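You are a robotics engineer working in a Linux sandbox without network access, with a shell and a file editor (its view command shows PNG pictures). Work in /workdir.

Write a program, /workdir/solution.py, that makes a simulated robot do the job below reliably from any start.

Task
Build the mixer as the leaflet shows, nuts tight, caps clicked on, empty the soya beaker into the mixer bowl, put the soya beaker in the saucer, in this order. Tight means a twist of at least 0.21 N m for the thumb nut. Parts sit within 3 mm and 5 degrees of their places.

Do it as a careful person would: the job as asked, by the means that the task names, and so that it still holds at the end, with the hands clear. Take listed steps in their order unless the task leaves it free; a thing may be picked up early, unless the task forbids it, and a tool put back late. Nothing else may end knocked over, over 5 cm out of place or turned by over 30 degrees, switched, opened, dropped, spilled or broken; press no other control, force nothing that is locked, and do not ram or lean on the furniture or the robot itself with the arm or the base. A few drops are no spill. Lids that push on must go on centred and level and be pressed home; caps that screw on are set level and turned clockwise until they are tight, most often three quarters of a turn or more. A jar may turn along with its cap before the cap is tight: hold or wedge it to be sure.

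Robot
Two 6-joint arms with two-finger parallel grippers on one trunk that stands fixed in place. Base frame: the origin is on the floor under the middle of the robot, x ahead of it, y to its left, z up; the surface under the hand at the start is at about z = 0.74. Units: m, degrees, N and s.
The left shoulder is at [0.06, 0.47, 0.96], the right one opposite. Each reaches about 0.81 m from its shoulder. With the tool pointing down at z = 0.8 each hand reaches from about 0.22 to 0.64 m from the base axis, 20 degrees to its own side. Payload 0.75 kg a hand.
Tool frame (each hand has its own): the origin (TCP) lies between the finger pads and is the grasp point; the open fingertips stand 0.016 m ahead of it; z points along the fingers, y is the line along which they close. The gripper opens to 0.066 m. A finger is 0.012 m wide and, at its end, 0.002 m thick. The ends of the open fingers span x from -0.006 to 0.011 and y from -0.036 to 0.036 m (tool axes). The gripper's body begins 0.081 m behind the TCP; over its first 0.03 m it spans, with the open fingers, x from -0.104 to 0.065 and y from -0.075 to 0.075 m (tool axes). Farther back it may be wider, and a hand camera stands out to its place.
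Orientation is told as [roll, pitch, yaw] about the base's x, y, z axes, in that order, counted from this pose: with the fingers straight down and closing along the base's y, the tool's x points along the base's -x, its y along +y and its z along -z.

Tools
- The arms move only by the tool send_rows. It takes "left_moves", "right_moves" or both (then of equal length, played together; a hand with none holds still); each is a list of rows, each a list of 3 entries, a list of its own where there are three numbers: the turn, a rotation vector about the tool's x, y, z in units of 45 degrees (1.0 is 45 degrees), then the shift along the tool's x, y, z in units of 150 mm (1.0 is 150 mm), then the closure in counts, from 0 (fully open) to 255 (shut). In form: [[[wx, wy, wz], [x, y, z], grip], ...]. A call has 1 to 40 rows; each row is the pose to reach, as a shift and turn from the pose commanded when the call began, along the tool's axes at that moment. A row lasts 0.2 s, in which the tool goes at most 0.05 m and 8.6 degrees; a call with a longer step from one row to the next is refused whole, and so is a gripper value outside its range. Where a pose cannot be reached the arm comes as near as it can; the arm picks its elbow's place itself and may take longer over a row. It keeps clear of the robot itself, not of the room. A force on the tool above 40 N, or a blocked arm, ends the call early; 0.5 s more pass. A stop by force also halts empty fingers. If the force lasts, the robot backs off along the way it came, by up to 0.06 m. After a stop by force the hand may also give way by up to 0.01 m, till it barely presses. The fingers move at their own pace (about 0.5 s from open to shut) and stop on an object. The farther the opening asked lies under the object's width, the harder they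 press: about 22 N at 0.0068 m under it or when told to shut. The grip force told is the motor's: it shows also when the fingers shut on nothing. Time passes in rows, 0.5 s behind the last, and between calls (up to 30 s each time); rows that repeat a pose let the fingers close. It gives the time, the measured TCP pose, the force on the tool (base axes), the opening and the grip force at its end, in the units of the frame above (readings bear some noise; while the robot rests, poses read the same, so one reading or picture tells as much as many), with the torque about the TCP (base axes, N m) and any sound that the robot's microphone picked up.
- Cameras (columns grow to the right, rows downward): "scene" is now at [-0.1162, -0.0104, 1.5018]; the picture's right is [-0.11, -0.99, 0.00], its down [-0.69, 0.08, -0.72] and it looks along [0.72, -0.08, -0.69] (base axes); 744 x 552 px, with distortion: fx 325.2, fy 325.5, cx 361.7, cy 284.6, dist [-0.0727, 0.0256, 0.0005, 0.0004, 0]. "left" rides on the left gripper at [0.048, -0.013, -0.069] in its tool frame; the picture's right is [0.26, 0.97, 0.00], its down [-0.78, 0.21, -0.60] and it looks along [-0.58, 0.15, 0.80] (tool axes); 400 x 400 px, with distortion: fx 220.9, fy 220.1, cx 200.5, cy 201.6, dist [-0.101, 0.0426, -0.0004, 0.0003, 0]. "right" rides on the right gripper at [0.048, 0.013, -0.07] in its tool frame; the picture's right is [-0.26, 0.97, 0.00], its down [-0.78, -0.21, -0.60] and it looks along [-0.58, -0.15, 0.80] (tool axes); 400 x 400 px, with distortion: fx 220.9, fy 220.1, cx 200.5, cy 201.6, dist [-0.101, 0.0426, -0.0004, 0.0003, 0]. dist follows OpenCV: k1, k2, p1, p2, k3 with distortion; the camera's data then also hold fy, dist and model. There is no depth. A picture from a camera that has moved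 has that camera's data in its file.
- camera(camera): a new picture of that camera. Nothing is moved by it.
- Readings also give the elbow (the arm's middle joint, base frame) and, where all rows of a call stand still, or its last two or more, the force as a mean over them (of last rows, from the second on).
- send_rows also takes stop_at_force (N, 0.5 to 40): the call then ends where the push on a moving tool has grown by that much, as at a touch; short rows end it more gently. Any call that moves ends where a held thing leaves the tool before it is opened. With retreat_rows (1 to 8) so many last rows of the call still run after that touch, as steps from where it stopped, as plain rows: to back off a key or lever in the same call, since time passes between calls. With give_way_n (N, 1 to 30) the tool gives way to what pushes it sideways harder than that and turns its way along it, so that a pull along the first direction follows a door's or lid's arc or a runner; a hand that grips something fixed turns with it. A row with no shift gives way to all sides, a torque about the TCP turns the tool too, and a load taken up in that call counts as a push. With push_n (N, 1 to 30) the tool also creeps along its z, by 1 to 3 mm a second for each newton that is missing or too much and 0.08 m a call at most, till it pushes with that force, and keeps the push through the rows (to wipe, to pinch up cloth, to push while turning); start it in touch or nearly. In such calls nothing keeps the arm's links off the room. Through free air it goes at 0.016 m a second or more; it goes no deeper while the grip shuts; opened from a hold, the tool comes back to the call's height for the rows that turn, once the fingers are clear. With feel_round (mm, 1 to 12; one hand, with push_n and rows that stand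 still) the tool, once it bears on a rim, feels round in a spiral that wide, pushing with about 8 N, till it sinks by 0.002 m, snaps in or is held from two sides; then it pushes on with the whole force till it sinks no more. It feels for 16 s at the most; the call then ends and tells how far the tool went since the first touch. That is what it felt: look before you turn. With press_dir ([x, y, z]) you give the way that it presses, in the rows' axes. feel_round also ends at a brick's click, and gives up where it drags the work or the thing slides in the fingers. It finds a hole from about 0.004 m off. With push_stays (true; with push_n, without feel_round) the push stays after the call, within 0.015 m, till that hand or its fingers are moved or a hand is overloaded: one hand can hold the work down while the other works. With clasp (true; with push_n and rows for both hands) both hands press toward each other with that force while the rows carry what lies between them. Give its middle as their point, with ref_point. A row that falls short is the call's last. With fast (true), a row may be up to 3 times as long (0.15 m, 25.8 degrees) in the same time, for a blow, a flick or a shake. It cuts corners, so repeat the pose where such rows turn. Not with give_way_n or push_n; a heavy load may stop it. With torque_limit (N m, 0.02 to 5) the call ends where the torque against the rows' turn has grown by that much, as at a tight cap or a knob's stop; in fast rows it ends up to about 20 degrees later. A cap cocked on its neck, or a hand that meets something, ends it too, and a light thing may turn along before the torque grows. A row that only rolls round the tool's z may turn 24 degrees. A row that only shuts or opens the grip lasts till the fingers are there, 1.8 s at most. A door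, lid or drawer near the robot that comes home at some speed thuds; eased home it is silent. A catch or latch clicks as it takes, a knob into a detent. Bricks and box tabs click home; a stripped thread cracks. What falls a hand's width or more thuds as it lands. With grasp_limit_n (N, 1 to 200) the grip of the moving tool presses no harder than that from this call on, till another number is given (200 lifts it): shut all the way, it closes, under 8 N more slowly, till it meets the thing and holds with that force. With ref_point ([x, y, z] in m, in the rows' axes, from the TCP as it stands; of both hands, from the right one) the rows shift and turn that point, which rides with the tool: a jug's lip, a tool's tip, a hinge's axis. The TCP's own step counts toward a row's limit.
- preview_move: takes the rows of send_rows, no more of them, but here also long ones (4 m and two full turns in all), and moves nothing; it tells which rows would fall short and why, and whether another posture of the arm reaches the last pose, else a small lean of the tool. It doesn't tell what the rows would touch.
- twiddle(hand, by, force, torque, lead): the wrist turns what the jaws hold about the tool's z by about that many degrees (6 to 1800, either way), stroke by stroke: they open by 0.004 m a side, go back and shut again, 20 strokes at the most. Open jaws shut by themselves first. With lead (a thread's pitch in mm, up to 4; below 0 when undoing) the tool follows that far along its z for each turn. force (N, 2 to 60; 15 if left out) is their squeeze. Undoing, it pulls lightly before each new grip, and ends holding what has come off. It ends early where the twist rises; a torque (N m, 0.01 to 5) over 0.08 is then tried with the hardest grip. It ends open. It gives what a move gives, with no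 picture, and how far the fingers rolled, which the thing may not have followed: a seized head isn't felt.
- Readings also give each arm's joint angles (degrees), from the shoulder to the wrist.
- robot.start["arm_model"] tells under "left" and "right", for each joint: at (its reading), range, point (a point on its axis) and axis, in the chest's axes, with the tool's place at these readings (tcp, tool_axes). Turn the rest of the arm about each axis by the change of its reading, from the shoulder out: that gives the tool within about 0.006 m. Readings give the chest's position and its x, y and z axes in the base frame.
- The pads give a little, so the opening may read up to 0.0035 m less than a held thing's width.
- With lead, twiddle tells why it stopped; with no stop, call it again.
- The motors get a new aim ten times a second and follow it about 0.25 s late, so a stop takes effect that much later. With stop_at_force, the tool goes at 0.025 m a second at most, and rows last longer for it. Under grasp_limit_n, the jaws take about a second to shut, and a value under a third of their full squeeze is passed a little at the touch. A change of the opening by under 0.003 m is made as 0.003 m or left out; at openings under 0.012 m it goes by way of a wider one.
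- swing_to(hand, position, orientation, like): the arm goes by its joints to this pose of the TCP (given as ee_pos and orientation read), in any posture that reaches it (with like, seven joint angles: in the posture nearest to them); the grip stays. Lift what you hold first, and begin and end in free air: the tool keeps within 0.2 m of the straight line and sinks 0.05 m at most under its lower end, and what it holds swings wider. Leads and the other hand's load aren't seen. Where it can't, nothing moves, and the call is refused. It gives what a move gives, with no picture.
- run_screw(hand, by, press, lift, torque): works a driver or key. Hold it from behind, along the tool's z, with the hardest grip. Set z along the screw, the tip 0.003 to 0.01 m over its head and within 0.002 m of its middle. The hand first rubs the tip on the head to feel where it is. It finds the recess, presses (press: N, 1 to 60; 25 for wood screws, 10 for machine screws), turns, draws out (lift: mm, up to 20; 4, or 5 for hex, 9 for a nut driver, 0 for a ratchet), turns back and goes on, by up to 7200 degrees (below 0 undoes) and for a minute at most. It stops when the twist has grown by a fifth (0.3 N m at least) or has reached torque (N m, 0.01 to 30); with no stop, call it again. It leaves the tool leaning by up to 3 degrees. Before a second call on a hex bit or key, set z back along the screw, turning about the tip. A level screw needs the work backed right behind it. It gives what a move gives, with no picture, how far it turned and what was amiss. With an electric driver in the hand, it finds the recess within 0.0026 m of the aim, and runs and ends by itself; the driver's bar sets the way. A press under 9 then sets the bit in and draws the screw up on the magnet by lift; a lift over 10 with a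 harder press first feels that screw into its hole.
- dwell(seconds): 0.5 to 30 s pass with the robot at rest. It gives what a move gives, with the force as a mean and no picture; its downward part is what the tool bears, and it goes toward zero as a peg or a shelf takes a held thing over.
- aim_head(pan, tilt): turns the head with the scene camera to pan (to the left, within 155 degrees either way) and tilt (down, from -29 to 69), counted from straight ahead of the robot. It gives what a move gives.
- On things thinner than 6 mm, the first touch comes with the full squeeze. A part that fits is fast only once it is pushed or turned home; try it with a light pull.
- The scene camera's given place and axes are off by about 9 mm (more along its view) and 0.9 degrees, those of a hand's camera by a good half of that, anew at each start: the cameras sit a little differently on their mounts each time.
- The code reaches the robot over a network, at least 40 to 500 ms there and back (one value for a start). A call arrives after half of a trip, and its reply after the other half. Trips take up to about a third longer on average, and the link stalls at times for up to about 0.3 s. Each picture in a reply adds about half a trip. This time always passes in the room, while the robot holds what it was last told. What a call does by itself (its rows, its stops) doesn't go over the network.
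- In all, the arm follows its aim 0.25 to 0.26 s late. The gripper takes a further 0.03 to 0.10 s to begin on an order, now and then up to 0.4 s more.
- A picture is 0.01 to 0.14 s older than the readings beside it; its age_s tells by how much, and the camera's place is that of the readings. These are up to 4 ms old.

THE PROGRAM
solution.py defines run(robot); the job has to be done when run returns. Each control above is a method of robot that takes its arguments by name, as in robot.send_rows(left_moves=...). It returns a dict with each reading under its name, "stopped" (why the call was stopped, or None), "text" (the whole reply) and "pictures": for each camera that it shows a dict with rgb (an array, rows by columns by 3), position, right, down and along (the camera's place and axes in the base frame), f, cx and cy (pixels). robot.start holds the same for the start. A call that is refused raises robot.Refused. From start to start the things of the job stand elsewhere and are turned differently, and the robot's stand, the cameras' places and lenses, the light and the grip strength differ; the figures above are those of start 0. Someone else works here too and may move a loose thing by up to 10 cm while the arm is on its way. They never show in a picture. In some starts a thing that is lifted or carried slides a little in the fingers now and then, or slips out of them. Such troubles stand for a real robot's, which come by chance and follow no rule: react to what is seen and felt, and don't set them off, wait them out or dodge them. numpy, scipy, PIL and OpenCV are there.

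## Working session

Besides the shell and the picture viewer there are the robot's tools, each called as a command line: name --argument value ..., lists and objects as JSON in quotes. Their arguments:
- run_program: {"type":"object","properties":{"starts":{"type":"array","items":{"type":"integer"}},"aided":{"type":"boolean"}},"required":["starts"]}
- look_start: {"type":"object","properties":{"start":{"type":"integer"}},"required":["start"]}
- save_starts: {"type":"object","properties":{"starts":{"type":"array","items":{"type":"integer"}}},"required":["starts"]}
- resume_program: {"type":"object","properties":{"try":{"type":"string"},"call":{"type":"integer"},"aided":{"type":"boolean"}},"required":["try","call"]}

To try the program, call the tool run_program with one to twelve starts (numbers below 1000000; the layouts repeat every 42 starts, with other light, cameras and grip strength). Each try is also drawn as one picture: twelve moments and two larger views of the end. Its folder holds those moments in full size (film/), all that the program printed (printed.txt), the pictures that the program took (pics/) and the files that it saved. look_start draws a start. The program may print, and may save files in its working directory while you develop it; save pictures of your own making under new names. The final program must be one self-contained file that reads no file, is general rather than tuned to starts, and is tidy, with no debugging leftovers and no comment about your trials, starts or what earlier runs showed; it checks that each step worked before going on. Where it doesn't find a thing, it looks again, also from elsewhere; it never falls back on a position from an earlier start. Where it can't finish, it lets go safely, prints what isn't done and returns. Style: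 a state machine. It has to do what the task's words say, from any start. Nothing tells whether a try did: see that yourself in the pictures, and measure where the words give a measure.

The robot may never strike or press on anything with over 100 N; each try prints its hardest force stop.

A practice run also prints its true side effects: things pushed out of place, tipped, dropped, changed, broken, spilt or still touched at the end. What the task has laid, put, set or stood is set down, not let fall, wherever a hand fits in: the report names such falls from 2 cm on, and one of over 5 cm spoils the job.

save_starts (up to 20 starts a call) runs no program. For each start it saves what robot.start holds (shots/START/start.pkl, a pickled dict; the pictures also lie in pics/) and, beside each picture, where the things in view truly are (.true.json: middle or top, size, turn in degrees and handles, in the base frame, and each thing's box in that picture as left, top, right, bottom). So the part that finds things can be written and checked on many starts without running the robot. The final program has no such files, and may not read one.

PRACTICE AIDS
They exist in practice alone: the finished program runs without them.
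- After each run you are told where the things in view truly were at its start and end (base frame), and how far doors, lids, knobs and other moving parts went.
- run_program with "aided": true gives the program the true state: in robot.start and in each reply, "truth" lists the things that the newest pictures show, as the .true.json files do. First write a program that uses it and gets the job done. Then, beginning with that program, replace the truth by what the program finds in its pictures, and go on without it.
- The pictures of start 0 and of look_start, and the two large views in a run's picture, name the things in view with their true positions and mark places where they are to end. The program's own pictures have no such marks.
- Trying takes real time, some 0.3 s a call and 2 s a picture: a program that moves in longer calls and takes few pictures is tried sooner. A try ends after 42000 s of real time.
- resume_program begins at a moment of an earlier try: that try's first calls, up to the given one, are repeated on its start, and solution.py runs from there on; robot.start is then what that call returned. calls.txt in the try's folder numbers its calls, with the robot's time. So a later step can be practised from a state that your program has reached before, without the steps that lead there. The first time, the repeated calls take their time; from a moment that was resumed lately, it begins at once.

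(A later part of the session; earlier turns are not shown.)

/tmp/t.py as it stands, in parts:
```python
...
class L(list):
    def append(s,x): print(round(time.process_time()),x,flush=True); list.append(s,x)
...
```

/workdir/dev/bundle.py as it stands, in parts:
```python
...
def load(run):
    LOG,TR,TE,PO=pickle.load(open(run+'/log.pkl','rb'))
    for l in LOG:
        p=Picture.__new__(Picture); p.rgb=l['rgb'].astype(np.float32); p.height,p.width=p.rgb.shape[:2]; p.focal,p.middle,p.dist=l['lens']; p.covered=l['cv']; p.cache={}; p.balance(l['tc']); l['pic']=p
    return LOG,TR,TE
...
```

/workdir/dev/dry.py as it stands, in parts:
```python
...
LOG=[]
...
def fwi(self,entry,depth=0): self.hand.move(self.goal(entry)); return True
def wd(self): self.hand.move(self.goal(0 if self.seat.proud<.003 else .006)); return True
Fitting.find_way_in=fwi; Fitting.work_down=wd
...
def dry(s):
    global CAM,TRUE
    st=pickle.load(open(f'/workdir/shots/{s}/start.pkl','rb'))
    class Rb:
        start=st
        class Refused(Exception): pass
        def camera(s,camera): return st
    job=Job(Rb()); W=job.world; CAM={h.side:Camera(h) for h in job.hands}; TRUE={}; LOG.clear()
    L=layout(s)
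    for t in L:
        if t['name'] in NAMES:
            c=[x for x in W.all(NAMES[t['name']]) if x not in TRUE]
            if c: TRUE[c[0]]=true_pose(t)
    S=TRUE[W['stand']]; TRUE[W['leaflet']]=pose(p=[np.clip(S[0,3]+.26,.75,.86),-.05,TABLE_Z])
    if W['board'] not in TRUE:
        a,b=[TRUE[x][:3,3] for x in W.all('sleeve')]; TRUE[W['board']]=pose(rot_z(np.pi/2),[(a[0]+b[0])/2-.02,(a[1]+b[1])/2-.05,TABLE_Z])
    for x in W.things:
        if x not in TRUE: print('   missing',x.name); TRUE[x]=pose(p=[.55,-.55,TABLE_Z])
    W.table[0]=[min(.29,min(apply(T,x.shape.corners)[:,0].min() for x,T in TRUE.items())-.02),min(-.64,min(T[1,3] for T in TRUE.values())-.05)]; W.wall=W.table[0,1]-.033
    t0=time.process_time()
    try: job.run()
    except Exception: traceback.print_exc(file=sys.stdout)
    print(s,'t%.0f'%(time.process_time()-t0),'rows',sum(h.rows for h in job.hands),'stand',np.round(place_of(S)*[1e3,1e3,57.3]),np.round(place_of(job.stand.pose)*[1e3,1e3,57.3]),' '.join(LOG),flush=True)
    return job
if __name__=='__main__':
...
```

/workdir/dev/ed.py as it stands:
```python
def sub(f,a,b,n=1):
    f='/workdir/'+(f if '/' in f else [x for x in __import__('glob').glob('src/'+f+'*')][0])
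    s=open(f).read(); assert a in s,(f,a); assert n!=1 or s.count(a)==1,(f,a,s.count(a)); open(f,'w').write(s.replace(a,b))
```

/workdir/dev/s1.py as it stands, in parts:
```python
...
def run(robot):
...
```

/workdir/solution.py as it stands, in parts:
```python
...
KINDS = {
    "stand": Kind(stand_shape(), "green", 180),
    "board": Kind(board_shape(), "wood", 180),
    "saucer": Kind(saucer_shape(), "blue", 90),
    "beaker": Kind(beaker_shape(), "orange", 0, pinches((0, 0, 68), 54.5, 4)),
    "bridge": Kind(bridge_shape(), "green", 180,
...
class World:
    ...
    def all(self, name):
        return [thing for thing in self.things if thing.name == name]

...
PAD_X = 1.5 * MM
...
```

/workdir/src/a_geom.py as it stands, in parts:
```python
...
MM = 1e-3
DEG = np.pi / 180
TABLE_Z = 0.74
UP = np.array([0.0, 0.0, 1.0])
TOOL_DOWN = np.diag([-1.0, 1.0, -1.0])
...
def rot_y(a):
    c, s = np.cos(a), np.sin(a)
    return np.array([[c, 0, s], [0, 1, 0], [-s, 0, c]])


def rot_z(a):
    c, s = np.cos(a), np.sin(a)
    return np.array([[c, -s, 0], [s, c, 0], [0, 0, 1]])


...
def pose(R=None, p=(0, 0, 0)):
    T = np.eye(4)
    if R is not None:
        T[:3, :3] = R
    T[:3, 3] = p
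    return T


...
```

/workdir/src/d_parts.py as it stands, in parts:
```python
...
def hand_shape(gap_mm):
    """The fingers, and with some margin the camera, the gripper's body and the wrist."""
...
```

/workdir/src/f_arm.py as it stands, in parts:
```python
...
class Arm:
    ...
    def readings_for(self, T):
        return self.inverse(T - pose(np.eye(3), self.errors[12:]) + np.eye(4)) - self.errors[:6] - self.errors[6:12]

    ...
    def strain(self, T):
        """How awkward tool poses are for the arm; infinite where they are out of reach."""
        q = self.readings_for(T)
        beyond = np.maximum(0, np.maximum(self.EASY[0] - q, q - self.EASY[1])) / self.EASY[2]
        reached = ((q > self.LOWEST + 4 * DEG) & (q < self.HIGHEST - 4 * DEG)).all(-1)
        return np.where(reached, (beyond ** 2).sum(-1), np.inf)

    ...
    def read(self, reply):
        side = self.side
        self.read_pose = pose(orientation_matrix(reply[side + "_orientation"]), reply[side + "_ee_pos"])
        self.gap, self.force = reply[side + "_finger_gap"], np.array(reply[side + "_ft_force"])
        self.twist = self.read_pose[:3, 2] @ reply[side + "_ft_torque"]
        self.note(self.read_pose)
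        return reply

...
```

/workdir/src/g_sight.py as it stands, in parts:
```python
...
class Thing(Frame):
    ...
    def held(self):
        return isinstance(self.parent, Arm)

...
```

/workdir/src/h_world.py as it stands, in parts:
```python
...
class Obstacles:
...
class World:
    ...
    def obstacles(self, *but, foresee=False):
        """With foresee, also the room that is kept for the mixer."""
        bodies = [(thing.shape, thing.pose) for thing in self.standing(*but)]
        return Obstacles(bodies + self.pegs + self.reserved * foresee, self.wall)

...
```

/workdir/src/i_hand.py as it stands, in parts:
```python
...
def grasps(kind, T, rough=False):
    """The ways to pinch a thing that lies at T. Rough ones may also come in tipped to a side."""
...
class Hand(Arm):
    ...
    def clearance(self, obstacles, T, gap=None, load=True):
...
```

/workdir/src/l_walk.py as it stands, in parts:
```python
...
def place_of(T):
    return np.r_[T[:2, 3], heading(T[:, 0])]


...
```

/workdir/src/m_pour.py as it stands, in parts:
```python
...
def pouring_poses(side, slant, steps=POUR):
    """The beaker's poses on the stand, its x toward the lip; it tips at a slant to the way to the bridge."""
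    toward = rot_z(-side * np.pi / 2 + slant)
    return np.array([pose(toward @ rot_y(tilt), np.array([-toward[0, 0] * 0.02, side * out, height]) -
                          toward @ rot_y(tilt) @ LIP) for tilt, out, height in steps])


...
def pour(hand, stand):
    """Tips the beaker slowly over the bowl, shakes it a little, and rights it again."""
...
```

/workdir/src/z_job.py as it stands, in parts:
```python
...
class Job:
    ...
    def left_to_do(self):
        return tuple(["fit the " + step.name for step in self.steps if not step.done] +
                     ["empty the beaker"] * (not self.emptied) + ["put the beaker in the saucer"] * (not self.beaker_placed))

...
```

```bash
cd /workdir && sed -i 's/self.goal(0 if self.seat.proud<.003 else .006)/self.goal(0)/' dev/dry.py && (timeout 560 python dev/dry.py $(seq 0 2 41) > /tmp/d0.txt 2>&1 & timeout 560 python dev/dry.py $(seq 1 2 41) > /tmp/d1.txt 2>&1; wait); cat /tmp/d0.txt /tmp/d1.txt | uniq -c | cut -c5-520
```

```text
 14 Setback: the beaker has been moved about in vain
  1 Not done: empty the beaker, put the beaker in the saucer
  1 0 t44 rows 5151 stand [ 556.  -17. -105.] [ 455. -130.  -47.] bridge:r1.2>(596,-516) shaft_cap:r0.5>(500,-492) paddle:r1.2>(536,-348) pullr100 pulll70 pullr140 crank:r1.3>(604,-423) bowl:l1.0 paddle:r0.0 sleeve:r0.0 sleeve:r0.0 bridge:r0.3 bush:r0.3 nut:r0.6 nut:r0.9 crank:r0.2 crank_cap:r2.1 shaft_cap:r0.3 beaker:l2.1>(356,71) beaker:r0.5>(476,-528) beaker:r0.3>(476,-528) beaker:r0.3>(476,-528) beaker:r0.3>(476,-528) beaker:r0.3>(476,-528)
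 14 Setback: the beaker has been moved about in vain
  1 Not done: empty the beaker, put the beaker in the saucer
  1 2 t44 rows 4751 stand [ 568.  -73. -103.] [ 422. -104.  -40.] beaker:r0.6>(452,-324) bridge:r1.9>(572,-468) nut:r0.6>(464,-576) pulll140 pullr140 crank_cap:r2.9>(336,-225) bowl:l0.1 paddle:r0.0 sleeve:r0.0 sleeve:r0.0 bridge:r0.3 bush:r0.2 nut:r0.6 nut:r0.3 crank:r0.2 crank_cap:r2.1 shaft_cap:r0.3 beaker:r0.3>(476,-528) beaker:r0.3>(476,-528) beaker:r0.3>(476,-528) beaker:r0.3>(476,-528) beaker:r0.3>(476,-528)
 14 Setback: the shaft cap can't be taken
  1 Not done: fit the shaft cap, empty the beaker, put the beaker in the saucer
  1 4 t50 rows 3679 stand [ 462.  -37. -177.] [ 422. -123.  129.] nut:r0.5>(452,-324) nut:r0.5>(476,-480) pullr140 pullr100 bridge:r2.8>(428,-540) bowl:l0.3 paddle:r0.0 sleeve:r0.0 sleeve:r0.0 bridge:r0.3 bush:r0.4 nut:r0.3 nut:r0.3 crank:r0.3 crank_cap:r2.3
 14 Setback: the beaker has been moved about in vain
  1 Not done: empty the beaker, put the beaker in the saucer
  1 6 t41 rows 4584 stand [ 540. -123.  -90.] [ 412. -106.  -43.] bridge:r2.0>(428,-336) pullr44 pullr180 crank_cap:r2.0>(452,-583) bowl:l0.1 paddle:r0.4 sleeve:r0.0 sleeve:r0.0 bridge:r0.2 bush:r0.3 nut:r0.3 nut:r0.3 crank:r0.2 crank_cap:r1.8 shaft_cap:r0.3 beaker:l2.5>(320,107) beaker:r0.8>(476,-468) beaker:r0.3>(476,-468) beaker:r0.3>(476,-468) beaker:r0.3>(476,-468) beaker:r0.3>(476,-468)
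 14 Setback: the beaker can't be moved
  1 Not done: empty the beaker, put the beaker in the saucer
  1 8 t26 rows 3756 stand [454. -64.  79.] [368. -95. 121.] bridge:r1.3>(608,-492) pullr180 bowl:l0.1 paddle:r0.0 sleeve:r0.1 sleeve:r0.0 bridge:r0.2 bush:r0.2 nut:r0.4 nut:r0.4 crank:r0.2 crank_cap:r2.0>(485,-424) crank_cap:r1.9 shaft_cap:r0.4
  1 Setback: no clear way for the right hand
 13 Setback: the beaker has been moved about in vain
  1 Not done: empty the beaker, put the beaker in the saucer
  1 10 t42 rows 5001 stand [544. -26.  82.] [ 452. -136.  127.] bridge:r0.8>(476,-576) nut:r0.7>(500,-348) crank:r1.5>(539,-500) pulll100 pulll140 pullr45 bowl:l1.1 paddle:r0.0 sleeve:r0.0 sleeve:r0.0 bridge:r0.3 bush:r3.1 nut:r0.3 nut:r0.3 crank:r0.2 crank_cap:r2.0 shaft_cap:r0.3 beaker:l1.9>(356,59) beaker:r0.5>(464,-564) beaker:r0.3 beaker:r0.3>(464,-564) beaker:r0.3>(464,-564) beaker:r0.3>(464,-564)
 14 Setback: the left hand finds no place to look from
  1 Not done: fit the bowl, fit the paddle, fit the sleeve, fit the sleeve, fit the bridge, fit the bush, fit the nut, fit the nut, fit the crank, fit the crank cap, fit the shaft cap, empty the beaker, put the beaker in the saucer
  1 12 t17 rows 1496 stand [ 490. -103.   91.] [ 422. -118.  124.] bridge:r1.9>(500,-528) pullr140
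  2 Setback: no clear way for the right hand
 14 Setback: the beaker has been moved about in vain
  1 Not done: empty the beaker, put the beaker in the saucer
  1 14 t48 rows 4861 stand [536. -26. 110.] [ 418. -111.  134.] bridge:r1.5>(572,-432) pulll179 pullr100 pullr25 crank_cap:r4.0>(332,-221) bowl:l0.2 paddle:r0.0 sleeve:r0.0 sleeve:r0.0 bridge:r0.2 bush:r0.2 bush:r0.2 bush:r0.2 nut:r0.3 nut:r0.3 crank:r0.3 crank_cap:r2.3 shaft_cap:r0.4 beaker:r0.6>(500,-468) beaker:r0.3>(500,-468) beaker:r0.3>(500,-468) beaker:r0.3>(500,-468) beaker:r0.3>(500,-468) beaker:r0.3>(500,-468)
 14 Setback: the crank can't be taken
  1 Not done: fit the crank, fit the crank cap, fit the shaft cap, empty the beaker, put the beaker in the saucer
  1 16 t37 rows 3572 stand [501. -26. -85.] [ 451. -117.  -50.] bridge:r1.0>(572,-456) shaft_cap:r0.5>(512,-576) bush:r0.4>(344,-215) pullr45 pulll180 pullr70 nut:r1.2>(368,-576) bowl:l0.6 paddle:r0.4 sleeve:r0.0 sleeve:r0.0 bridge:r0.2 bush:r0.3 nut:r0.3 nut:r0.4
 14 Setback: the beaker has been moved about in vain
  1 Not done: empty the beaker, put the beaker in the saucer
  1 18 t51 rows 4890 stand [542. -66. -51.] [ 444. -115.  -47.] bridge:r0.7>(476,-540) nut:r0.5>(476,-420) crank:r0.6>(442,-324) pullr140 pullr100 crank_cap:r2.5>(348,-225) bowl:l0.3 paddle:r0.0 sleeve:r0.0 sleeve:r0.0 bridge:r0.3 bush:r0.2 nut:r0.4 nut:r0.3 crank:r0.3 crank_cap:r2.1 shaft_cap:r0.4 beaker:r0.5>(488,-468) beaker:r0.3>(488,-468) beaker:r0.3>(488,-468) beaker:r0.3>(488,-468) beaker:r0.3>(488,-468) beaker:r0.3>(488,-468)
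 14 Setback: the beaker has been moved about in vain
  1 Not done: empty the beaker, put the beaker in the saucer
  1 20 t48 rows 5514 stand [ 579.   11. -168.] [ 459. -153.  -50.] bridge:r0.9>(476,-576) nut:r0.6>(512,-492) nut:r0.6>(536,-360) pullr180 pullr140 pullr180 pullr100 shaft_cap:r1.0>(560,-444) bowl:l5.1>(512,83) bowl:r1.0 paddle:r0.4 sleeve:r0.0 sleeve:r0.0 bridge:r0.3 bush:r0.3 nut:r0.3 nut:r0.3 crank:r0.4 crank_cap:r5.0 shaft_cap:r0.3 beaker:l1.6>(356,48) beaker:r0.4>(476,-564) beaker:r0.3>(476,-564) beaker:r0.3>(476,-564) beaker:r0.3>(476,-564) beaker:r0.3>(476,-564)
 14 Setback: the crank cap can't be moved
  1 Not done: fit the bowl, fit the paddle, fit the sleeve, fit the sleeve, fit the bridge, fit the bush, fit the nut, fit the nut, fit the crank, fit the crank cap, fit the shaft cap, empty the beaker, put the beaker in the saucer
  1 22 t55 rows 766 stand [ 535.  -78. -107.] [ 535.  -78. -107.] bridge:r1.6>(560,-432)
 14 Setback: the right hand finds no place to look from
  1 Not done: fit the bowl, fit the paddle, fit the sleeve, fit the sleeve, fit the bridge, fit the bush, fit the nut, fit the nut, fit the crank, fit the crank cap, fit the shaft cap, empty the beaker, put the beaker in the saucer
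  1 24 t18 rows 1868 stand [524. -61. -84.] [ 463. -120.  -49.] bridge:r1.4>(560,-564) paddle:r0.3>(548,-360) pulll25 pulll179
  1 Setback: no clear way for the right hand
 14 Setback: the beaker has been moved about in vain
  1 Not done: empty the beaker, put the beaker in the saucer
  1 1 t47 rows 4765 stand [440. -45. -90.] [ 445. -134.  -54.] shaft_cap:r0.3>(464,-576) paddle:r0.1>(524,-384) pullr70 pullr100 bowl:l1.0 paddle:r0.0 sleeve:r0.0 sleeve:r0.0 bridge:r0.3 bush:r0.3 nut:r0.4 nut:r0.3 crank:r1.1>(488,-501)>(506,-517) crank:r0.2 crank_cap:r1.9 shaft_cap:r0.3 beaker:l1.3>(320,48) beaker:r0.3>(476,-408) beaker:r0.3>(476,-408) beaker:r0.3>(476,-408) beaker:r0.3>(476,-408) beaker:r0.3>(476,-408)
  1 Setback: no clear way for the right hand
 14 Setback: the beaker has been moved about in vain
  1 Not done: empty the beaker, put the beaker in the saucer
  1 3 t45 rows 4655 stand [512. -20.  72.] [ 417. -110.  126.] bridge:r0.8>(464,-552) nut:r0.5>(476,-408) pulll140 pullr100 bowl:l0.3 paddle:r0.0 sleeve:r0.0 sleeve:r0.0 bridge:r0.2 bush:r0.3 nut:r0.4 nut:r0.4 nut:r0.3 crank:r0.3 crank_cap:r3.4 shaft_cap:r0.3 beaker:r0.7>(488,-408) beaker:r0.3>(488,-408) beaker:r0.3>(488,-408) beaker:r0.3>(488,-408) beaker:r0.3>(488,-408) beaker:r0.3>(488,-408)
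 14 Setback: the nut can't be taken
  1 Not done: fit the nut, fit the crank, fit the crank cap, fit the shaft cap, empty the beaker, put the beaker in the saucer
  1 5 t35 rows 2861 stand [551. -82.  61.] [ 432. -146.  119.] bridge:r2.9>(572,-480) pullr100 pullr140 pullr70 bowl:l1.3 paddle:r0.1 sleeve:r0.0 sleeve:r0.0 bridge:r0.3 bush:r0.3 nut:r0.4
 14 Setback: the beaker has been moved about in vain
  1 Not done: empty the beaker, put the beaker in the saucer
  1 7 t40 rows 4627 stand [ 466.  -61. -105.] [ 455. -124.  -49.] pullr100 pulll140 bridge:r1.9>(608,-468) bowl:l1.1 paddle:r0.0 sleeve:r0.0 sleeve:r0.0 bridge:r0.2 bush:r0.2 nut:r0.6 nut:r0.5 crank:r0.3 crank_cap:r2.3 shaft_cap:r0.4 beaker:r1.0>(476,-408) beaker:r0.3>(476,-468) beaker:r0.3>(476,-468) beaker:r0.3>(476,-468) beaker:r0.3>(476,-468) beaker:r0.3>(476,-468)
  2 Setback: no clear way for the right hand
 12 Setback: the beaker has been moved about in vain
  1 Not done: empty the beaker, put the beaker in the saucer
  1 9 t42 rows 4827 stand [582. -49. -45.] [ 449. -133.  -52.] bridge:r0.8>(548,-492) nut:r0.7>(536,-336) pullr140 pullr179 pullr45 bowl:l23.7>(572,36) bowl:r0.4 paddle:r1.6 sleeve:r0.0 sleeve:r0.0 bridge:r0.2 bush:r0.3 nut:r0.4 nut:r0.3 crank:r0.4 crank_cap:r2.5 shaft_cap:r1.4 beaker:l2.1>(356,71) beaker:r0.5>(476,-540) beaker:r0.3>(476,-540) beaker:r0.3>(476,-540) beaker:r0.3 beaker:r0.3
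 14 Setback: the beaker has been moved about in vain
  1 Not done: empty the beaker, put the beaker in the saucer
  1 11 t41 rows 4978 stand [562.  -1. -69.] [ 431. -134.  -47.] bridge:r1.9>(464,-456) shaft_cap:r0.5>(464,-588) pulll70 pulll179 pullr139 bowl:l0.5 paddle:r0.0 sleeve:r0.0 sleeve:r0.0 bridge:r0.2 bush:r0.2 nut:r0.6 nut:r0.4 crank:r0.2 crank_cap:r2.1 shaft_cap:r0.3 beaker:l1.4>(320,59) beaker:r0.4>(476,-528) beaker:r0.3>(476,-528) beaker:r0.3>(476,-528) beaker:r0.3>(476,-528) beaker:r0.3>(476,-528)
  2 Setback: no clear way for the right hand
 14 Setback: the beaker has been moved about in vain
  1 Not done: empty the beaker, put the beaker in the saucer
  1 13 t40 rows 4575 stand [528. -60. 117.] [ 430. -127.  129.] bridge:r1.7>(608,-456) pullr100 pullr140 bowl:l0.4 paddle:r0.0 sleeve:r0.0 sleeve:r0.0 bridge:r0.2 bush:r0.7 nut:r0.4 nut:r0.3 nut:r0.3 nut:r0.3 crank:r0.3 crank_cap:r2.1 shaft_cap:r0.3 beaker:r1.5>(488,-468) beaker:r0.3>(488,-468) beaker:r0.3>(488,-468) beaker:r0.3>(488,-468) beaker:r0.3>(488,-468) beaker:r0.3>(488,-468)
 14 Setback: the beaker has been moved about in vain
  1 Not done: empty the beaker, put the beaker in the saucer
  1 15 t57 rows 5350 stand [522. -69.  74.] [ 424. -129.  126.] nut:r0.5>(488,-564) crank_cap:r2.1>(500,-499) paddle:r0.1>(512,-360) pulll180 pullr45 bridge:r1.8>(608,-480) nut:r0.7>(428,-480) crank:r2.1>(412,-368) bowl:l0.5 paddle:r0.0 sleeve:r0.0 sleeve:r0.0 bridge:r0.2 bush:r0.3 nut:r0.4 nut:r0.3 crank:r0.2 crank_cap:r1.9 shaft_cap:r0.3 beaker:l1.6>(320,71) beaker:r0.4>(476,-408) beaker:r0.3>(476,-408) beaker:r0.3>(476,-408) beaker:r0.3>(476,-408) beaker:r0.3>(476,-408)
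 14 Setback: the right hand finds no place to look from
  1 Not done: fit the bowl, fit the paddle, fit the sleeve, fit the sleeve, fit the bridge, fit the bush, fit the nut, fit the nut, fit the crank, fit the crank cap, fit the shaft cap, empty the beaker, put the beaker in the saucer
  1 17 t22 rows 1767 stand [477. -72. -77.] [ 443. -144.  -53.] nut:r0.5>(524,-444) paddle:r0.3>(500,-372) pullr70 pullr100
 14 Setback: the crank cap can't be taken
  1 Not done: fit the crank cap, fit the shaft cap, empty the beaker, put the beaker in the saucer
  1 19 t35 rows 3328 stand [474. -86. 172.] [ 441. -131.  129.] nut:r0.5>(464,-576) pullr45 pullr100 pullr45 bridge:r1.4>(596,-480) bowl:l0.6 paddle:r0.0 sleeve:r0.0 sleeve:r0.0 bridge:r0.2 bush:r0.3 nut:r0.6 nut:r0.3 crank:r0.2
 14 Setback: no clear way for the right hand
  1 Not done: fit the crank cap, fit the shaft cap, empty the beaker, put the beaker in the saucer
  1 21 t25 rows 3675 stand [571.  -5.  93.] [ 452. -123.  129.] bridge:r1.6>(572,-444) nut:r0.7>(476,-588) bush:r0.4>(488,-408) pulll140 pullr100 pullr100 bowl:l0.6 paddle:r0.0 sleeve:r0.0 sleeve:r0.0 bridge:r0.3 bush:r0.2 nut:r0.4 nut:r0.3 crank:r0.2 crank_cap:r2.6 crank_cap:r2.6 crank_cap:r2.6 crank_cap:r2.6 crank_cap:r2.6 crank_cap:r2.6 crank_cap:r2.6 crank_cap:r2.6 crank_cap:r2.6 crank_cap:r2.6 crank_cap:r2.6 crank_cap:r2.6 crank_cap:r2.6 crank_cap:r2.6
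 14 Setback: the beaker has been moved about in vain
  1 Not done: empty the beaker, put the beaker in the saucer
  1 23 t43 rows 4471 stand [522. -71. -78.] [ 427. -115.  -42.] bridge:r1.0>(476,-432) pulll179 pullr25 bowl:l0.2 paddle:r0.0 sleeve:r0.0 sleeve:r0.0 bridge:r0.2 bush:r0.2 nut:r0.4 nut:r0.3 crank:r0.3 crank_cap:r2.8 shaft_cap:r0.4 beaker:r1.4>(476,-528) beaker:r0.3>(476,-528) beaker:r0.3>(476,-528) beaker:r0.3>(476,-528) beaker:r0.3>(476,-528) beaker:r0.3>(476,-528)
 14 Setback: the nut can't be taken
  1 Not done: fit the nut, fit the crank, fit the crank cap, fit the shaft cap, empty the beaker, put the beaker in the saucer
  1 25 t37 rows 2841 stand [505. -25. -70.] [ 417. -114.  -45.] bridge:r0.7>(488,-564) pulll180 pullr70 bowl:l0.2 paddle:r0.0 sleeve:r0.0 sleeve:r0.0 bridge:r0.3 bush:r0.2 nut:r0.4 beaker:r1.5>(464,-360)
```

```bash
cd /workdir && python - <<'EOF'
exec(open('dev/ed.py').read())
sub('dev/dry.py',"""    try: job.run()
    except Exception: traceback.print_exc(file=sys.stdout)
    print(s,'t%.0f'%(time.process_time()-t0),'rows',sum(h.rows for h in job.hands),'stand',np.round(place_of(S)*[1e3,1e3,57.3]),np.round(place_of(job.stand.pose)*[1e3,1e3,57.3]),' '.join(LOG),flush=True)
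    return job""","""    state=job.wake; job.fail=[]
    while state and state.__name__!=STOP:
        try: state=state()
        except Setback as e:
            where='/'.join(f.name for f in traceback.extract_tb(e.__traceback__)[1:] if 'src' in f.filename); job.fail.append(where+': '+str(e)); LOG.append('!')
            if len(job.fail)>=MAXFAIL: break
            state=job.recover
        except Exception: traceback.print_exc(file=sys.stdout); break
    if VERBOSE: print('   ',' '.join(LOG))
    print(s,'OK' if not job.left_to_do() else 'FAIL%d'%len(job.left_to_do()),'t%.0f'%(time.process_time()-t0),'rows',sum(h.rows for h in job.hands),np.round(place_of(job.stand.pose)*[1e3,1e3,57.3]).astype(int),'pulls',sum('pull' in x for x in LOG),'moves',sum('>' in x for x in LOG)-1,[x for x in LOG if ':' in x and float(x.split(':')[1][1:].split('>')[0])>4.5] or '',*dict.fromkeys(job.fail),flush=True)
    return job""")
sub('dev/dry.py',"LOG=[]\n","LOG=[]; STOP='finish'; MAXFAIL=3; VERBOSE=bool(os.environ.get('V'))\n")
EOF
cat > t41.py <<'EOF'
import sys
A=sys.argv[1:]; sys.argv=['x']
exec(open('/workdir/dev/dry.py').read().split("if __name__")[0])
STOP='empty_beaker'
job=dry(int(A[0])); hand,beaker,stand=job.left,job.beaker,job.stand
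ways = {way.lean * np.sign(way.held[2, 0]): way for way in grasps(beaker.kind, beaker.pose)}
spins = np.array([pose(rot_z(angle * DEG)) for angle in range(0, 360, 10)]); obstacles=job.world.obstacles(beaker)
for hand in job.hands:
  rows=[]
  for (k,way),side,slant in itertools.product(ways.items(),(1,-1),np.arange(-60,61,15)*DEG):
    tools = (stand.pose @ pouring_poses(side, slant))[None] @ (spins @ way.held)[:, None]
    q=hand.readings_for(tools); over=np.maximum(0,np.maximum(hand.LOWEST+4*DEG-q,q-hand.HIGHEST+4*DEG)).max(1)/DEG
    for i in range(36): rows.append((over[i].sum(),k,side,slant/DEG,i*10,over[i],q[i],tools[i]))
  rows.sort(key=first); n=0; print(hand.side,sum(r[0]==0 for r in rows))
  out=[]
  for r in rows[:600]:
    c=min(hand.clearance(obstacles,T,.056,False) for T in r[7]); out.append((r[0]+max(0,.008-c)*1e3,c,r))
  for _,c,r in sorted(out,key=first)[:6]: print(r[1:5],r[5].round(),'clear %.0f'%(c*1e3),'strain %.1f'%hand.strain(r[7]).mean(),'jump',np.abs(np.diff(r[6],axis=0)).max()//DEG,(r[6][[0,4,-1]]/DEG).round().astype(int).tolist())
EOF
timeout 500 python t41.py 0
```

```text
0 FAIL2 t27 rows 4003 [ 455 -130  -47] pulls 3 moves 3 
left 0
(np.float64(62.0), -1, np.float64(0.0), 270) [ 0. 15.  7.  0.  0.  0.] clear -1 strain inf jump 16.0 [[-77, 76, 11, 62, 105, 86], [-64, 70, 11, 5, 87, 80], [-48, 77, 11, -56, 76, 95]]
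(np.float64(62.0), 1, np.float64(-14.999999999999998), 290) [ 0. 15.  7.  0.  0.  0.] clear -1 strain inf jump 15.0 [[-36, 76, 11, -61, 109, -83], [-49, 70, 11, -3, 95, -81], [-66, 77, 11, 56, 90, -93]]
(np.float64(62.0), 1, np.float64(0.0), 300) [ 0. 15.  7.  0.  0.  0.] clear -1 strain inf jump 15.0 [[-35, 75, 11, -62, 88, -95], [-50, 69, 11, 0, 86, -101], [-66, 77, 11, 58, 94, -106]]
(np.float64(-62.0), -1, np.float64(0.0), 100) [ 0. 15.  7.  0.  0.  0.] clear -3 strain inf jump 15.0 [[-76, 75, 11, 61, 113, -99], [-64, 70, 11, 3, 95, -104], [-48, 77, 11, -56, 86, -90]]
(np.float64(-62.0), 1, np.float64(0.0), 110) [ 0. 15.  7.  0.  0.  0.] clear -3 strain inf jump 15.0 [[-35, 75, 11, -62, 97, 90], [-50, 69, 11, -2, 95, 84], [-66, 77, 11, 56, 102, 79]]
(np.float64(-62.0), 1, np.float64(-14.999999999999998), 110) [ 0. 15.  7.  0.  0.  0.] clear -3 strain inf jump 15.0 [[-37, 75, 11, -61, 109, 97], [-50, 70, 11, -3, 95, 99], [-66, 77, 11, 56, 90, 87]]
right 154
(np.float64(62.0), -1, np.float64(59.99999999999999), 260) [0. 0. 0. 0. 0. 0.] clear -4 strain 0.6 jump 33.0 [[14, 18, 121, 88, 53, 49], [39, 16, 109, -16, 37, 140], [59, 43, 81, -55, 89, 154]]
(np.float64(62.0), -1, np.float64(59.99999999999999), 270) [0. 0. 0. 0. 0. 0.] clear -7 strain 0.2 jump 24.0 [[12, 22, 114, 78, 61, 51], [37, 19, 102, -6, 47, 124], [57, 46, 73, -49, 95, 145]]
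(np.float64(62.0), -1, np.float64(45.0), 280) [0. 0. 0. 0. 1. 0.] clear -8 strain inf jump 24.0 [[14, 18, 120, 84, 56, 49], [36, 22, 96, -1, 57, 131], [52, 59, 46, -38, 117, 139]]
(np.float64(62.0), -1, np.float64(45.0), 270) [0. 0. 0. 0. 0. 0.] clear -10 strain 0.5 jump 32.0 [[16, 15, 126, 95, 48, 46], [39, 19, 102, -10, 49, 144], [55, 54, 57, -43, 109, 147]]
(np.float64(62.0), -1, np.float64(59.99999999999999), 290) [0. 0. 0. 0. 0. 0.] clear -10 strain 0.1 jump 16.0 [[12, 30, 98, 64, 78, 53], [33, 28, 85, 4, 70, 106], [53, 56, 51, -40, 113, 127]]
(np.float64(62.0), -1, np.float64(59.99999999999999), 280) [0. 0. 0. 0. 0. 0.] clear -11 strain 0.1 jump 19.0 [[12, 26, 106, 70, 69, 52], [35, 23, 94, 0, 58, 114], [55, 51, 63, -44, 103, 136]]
```

```bash
cd /workdir && cat > t41.py <<'EOF'
import sys
A=sys.argv[1:]; sys.argv=['x']
exec(open('/workdir/dev/dry.py').read().split("if __name__")[0])
st=pickle.load(open(f'/workdir/shots/0/start.pkl','rb'))
class Rb: start=st
job=Job(Rb()); K=KINDS; at=lambda x,z:pose(p=[x*MM,0,z*MM+TABLE_Z])
bodies=[(K['stand'].shape,at(0,0)),(K['bowl'].shape,at(0,14)),(K['bridge'].shape,at(0,109)),(K['bush'].shape,at(0,109)),(K['crank'].shape,at(0,129)),(K['crank cap'].shape,at(70,141)),(K['shaft cap'].shape,at(0,141))]+[(K[n].shape,at(x,z)) for x in(-125,125) for n,z in(('sleeve',14),('nut',123))]
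obs=Obstacles(bodies,-9); HS=hand_shape(55); BK=K['beaker'].shape
TILTS=np.radians([0,25,45,60,75,90,106])
def poses(side,slant,lift):
    toward=rot_z(-side*np.pi/2+slant); lip=np.array([0,side*.052,0])-toward[:,0]*[.022,0,0]
    b=lip@toward[:,0]; D=b+np.sqrt(b*b+.088**2-lip@lip)
    return np.array([pose(toward@rot_y(t),lip+UP*(TABLE_Z+max(.098+lift,.098+min(.085*np.cos(t),D/np.tan(t+1e-6))))-toward@rot_y(t)@LIP) for t in TILTS])
def hold(L): return pose(rot_y(-L*DEG)@TOOL_DOWN,[0,0,.072])@pose(p=[-PAD_X,0,-.004])
res=[]; t0=time.time()
for slant,lift in itertools.product(range(-120,121,15),(0,.015,.03,.045)):
    P=poses(1,slant*DEG,lift)
    if min(obs.clearance(BK,T) for T in P)<.006: continue
    for L,spin in itertools.product((30,45,53,62,-30,-45,-53,-62),range(0,360,15)):
        T=P@pose(rot_z(spin*DEG))@hold(L)
        if (T[:,2,2]>.15).any(): continue
        if all(obs.clearance(HS,t)>.007 for t in T[::-1]): res.append((slant,lift,L,spin,T))
print(len(res),time.time()-t0); pickle.dump(res,open('/tmp/pour.pkl','wb'))
M=np.diag([1,-1,1,1.]); Tall=np.array([r[4] for r in res]); Tall=np.concatenate([Tall,M@Tall@M]); info=[r[:4]+(1,) for r in res]+[r[:4]+(-1,) for r in res]
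for h in job.hands: h.LOWEST=h.LOWEST.copy(); h.HIGHEST=h.HIGHEST.copy(); h.LOWEST[3]=-170*DEG; h.HIGHEST[3]=170*DEG; h.HIGHEST[1]=70*DEG
for place in([455,-130,-47],[420,-110,-45],[370,-95,-59],[400,0,-90],[440,-45,-90],[400,-60,-70]):
  for flip in(0,180):
    S=pose(rot_z((place[2]+flip)*DEG),[place[0]*MM,place[1]*MM,0])
    for h in job.hands:
        T=S@Tall; q=h.readings_for(T); c=h.strain(T).mean(1)+np.where(np.abs(np.diff(q,axis=1)).max((1,2))<60*DEG,0,np.inf)
        out=[]
        for Lm in(45,53,62):
            cc=c+np.array([r[1]*60+(0 if abs(r[2])==Lm else np.inf) for r in info]); k=cc.argmin()
            out.append('%.1f %s'%(c[k],info[k]) if np.isfinite(cc[k]) else '-')
        print(place,flip,h.side[0],np.isfinite(c).sum(),' | '.join(out))
EOF
timeout 550 python t41.py
```

```text
307 6.956427335739136
[455, -130, -47] 0 l 0 - | - | -
[455, -130, -47] 0 r 73 0.2 (-75, 0.03, -45, 195, -1) | 0.4 (-90, 0.015, -53, 210, -1) | 0.2 (90, 0.015, 62, 330, -1)
[455, -130, -47] 180 l 0 - | - | -
[455, -130, -47] 180 r 68 0.5 (-90, 0.015, -45, 210, 1) | 0.4 (-90, 0.015, -53, 210, 1) | 0.2 (-90, 0.015, 62, 30, 1)
[420, -110, -45] 0 l 3 - | - | 0.1 (0, 0.045, 62, 45, 1)
[420, -110, -45] 0 r 72 0.2 (-75, 0.03, -45, 195, -1) | 0.5 (-90, 0.015, -53, 210, -1) | 0.2 (-90, 0.015, 62, 30, -1)
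[420, -110, -45] 180 l 0 - | - | -
[420, -110, -45] 180 r 72 0.2 (-75, 0.03, -45, 195, 1) | 0.5 (-90, 0.015, -53, 210, 1) | 0.2 (-90, 0.015, 62, 30, 1)
[370, -95, -59] 0 l 22 - | 0.4 (0, 0.03, -53, 210, 1) | 0.2 (0, 0.015, 62, 30, 1)
[370, -95, -59] 0 r 39 0.4 (-75, 0.03, -45, 195, -1) | 0.4 (-75, 0.03, -53, 195, -1) | 0.3 (-90, 0.015, 62, 30, -1)
[370, -95, -59] 180 l 0 - | - | -
[370, -95, -59] 180 r 78 0.1 (-75, 0.03, -45, 195, 1) | 0.1 (-75, 0.03, -53, 195, 1) | 0.1 (-60, 0.015, -62, 195, 1)
[400, 0, -90] 0 l 58 0.2 (-15, 0.045, 45, 15, -1) | 0.1 (-15, 0.03, 53, 15, -1) | 0.0 (-15, 0.015, 62, 15, -1)
[400, 0, -90] 0 r 16 1.2 (90, 0.045, -45, 105, -1) | 0.7 (90, 0.045, -53, 105, -1) | 0.2 (-90, 0.015, 62, 60, -1)
[400, 0, -90] 180 l 16 1.2 (90, 0.045, -45, 105, 1) | 0.7 (90, 0.045, -53, 105, 1) | 0.2 (-90, 0.015, 62, 60, 1)
[400, 0, -90] 180 r 58 0.2 (-15, 0.045, 45, 15, 1) | 0.1 (-15, 0.03, 53, 15, 1) | 0.0 (-15, 0.015, 62, 15, 1)
[440, -45, -90] 0 l 11 - | 0.5 (-45, 0.045, -53, 225, -1) | 0.7 (-45, 0.03, -62, 225, -1)
[440, -45, -90] 0 r 19 - | 0.1 (-90, 0.03, 53, 75, -1) | 0.6 (90, 0.015, -62, 120, -1)
[440, -45, -90] 180 l 1 - | - | 1.0 (75, 0.045, -62, 105, 1)
[440, -45, -90] 180 r 58 0.0 (-45, 0.045, -45, 195, 1) | 0.0 (-45, 0.03, -53, 195, 1) | 0.0 (-15, 0.015, 62, 15, 1)
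[400, -60, -70] 0 l 31 0.4 (15, 0.045, -45, 210, 1) | 0.2 (0, 0.03, -53, 210, -1) | 0.0 (0, 0.015, 62, 30, -1)
[400, -60, -70] 0 r 21 0.9 (-90, 0.045, -45, 210, -1) | - | 0.4 (-90, 0.015, 62, 30, -1)
[400, -60, -70] 180 l 0 - | - | -
[400, -60, -70] 180 r 84 0.1 (-75, 0.03, -45, 195, 1) | 0.5 (-75, 0.015, -53, 210, 1) | 0.0 (-60, 0.015, -62, 195, 1)
```

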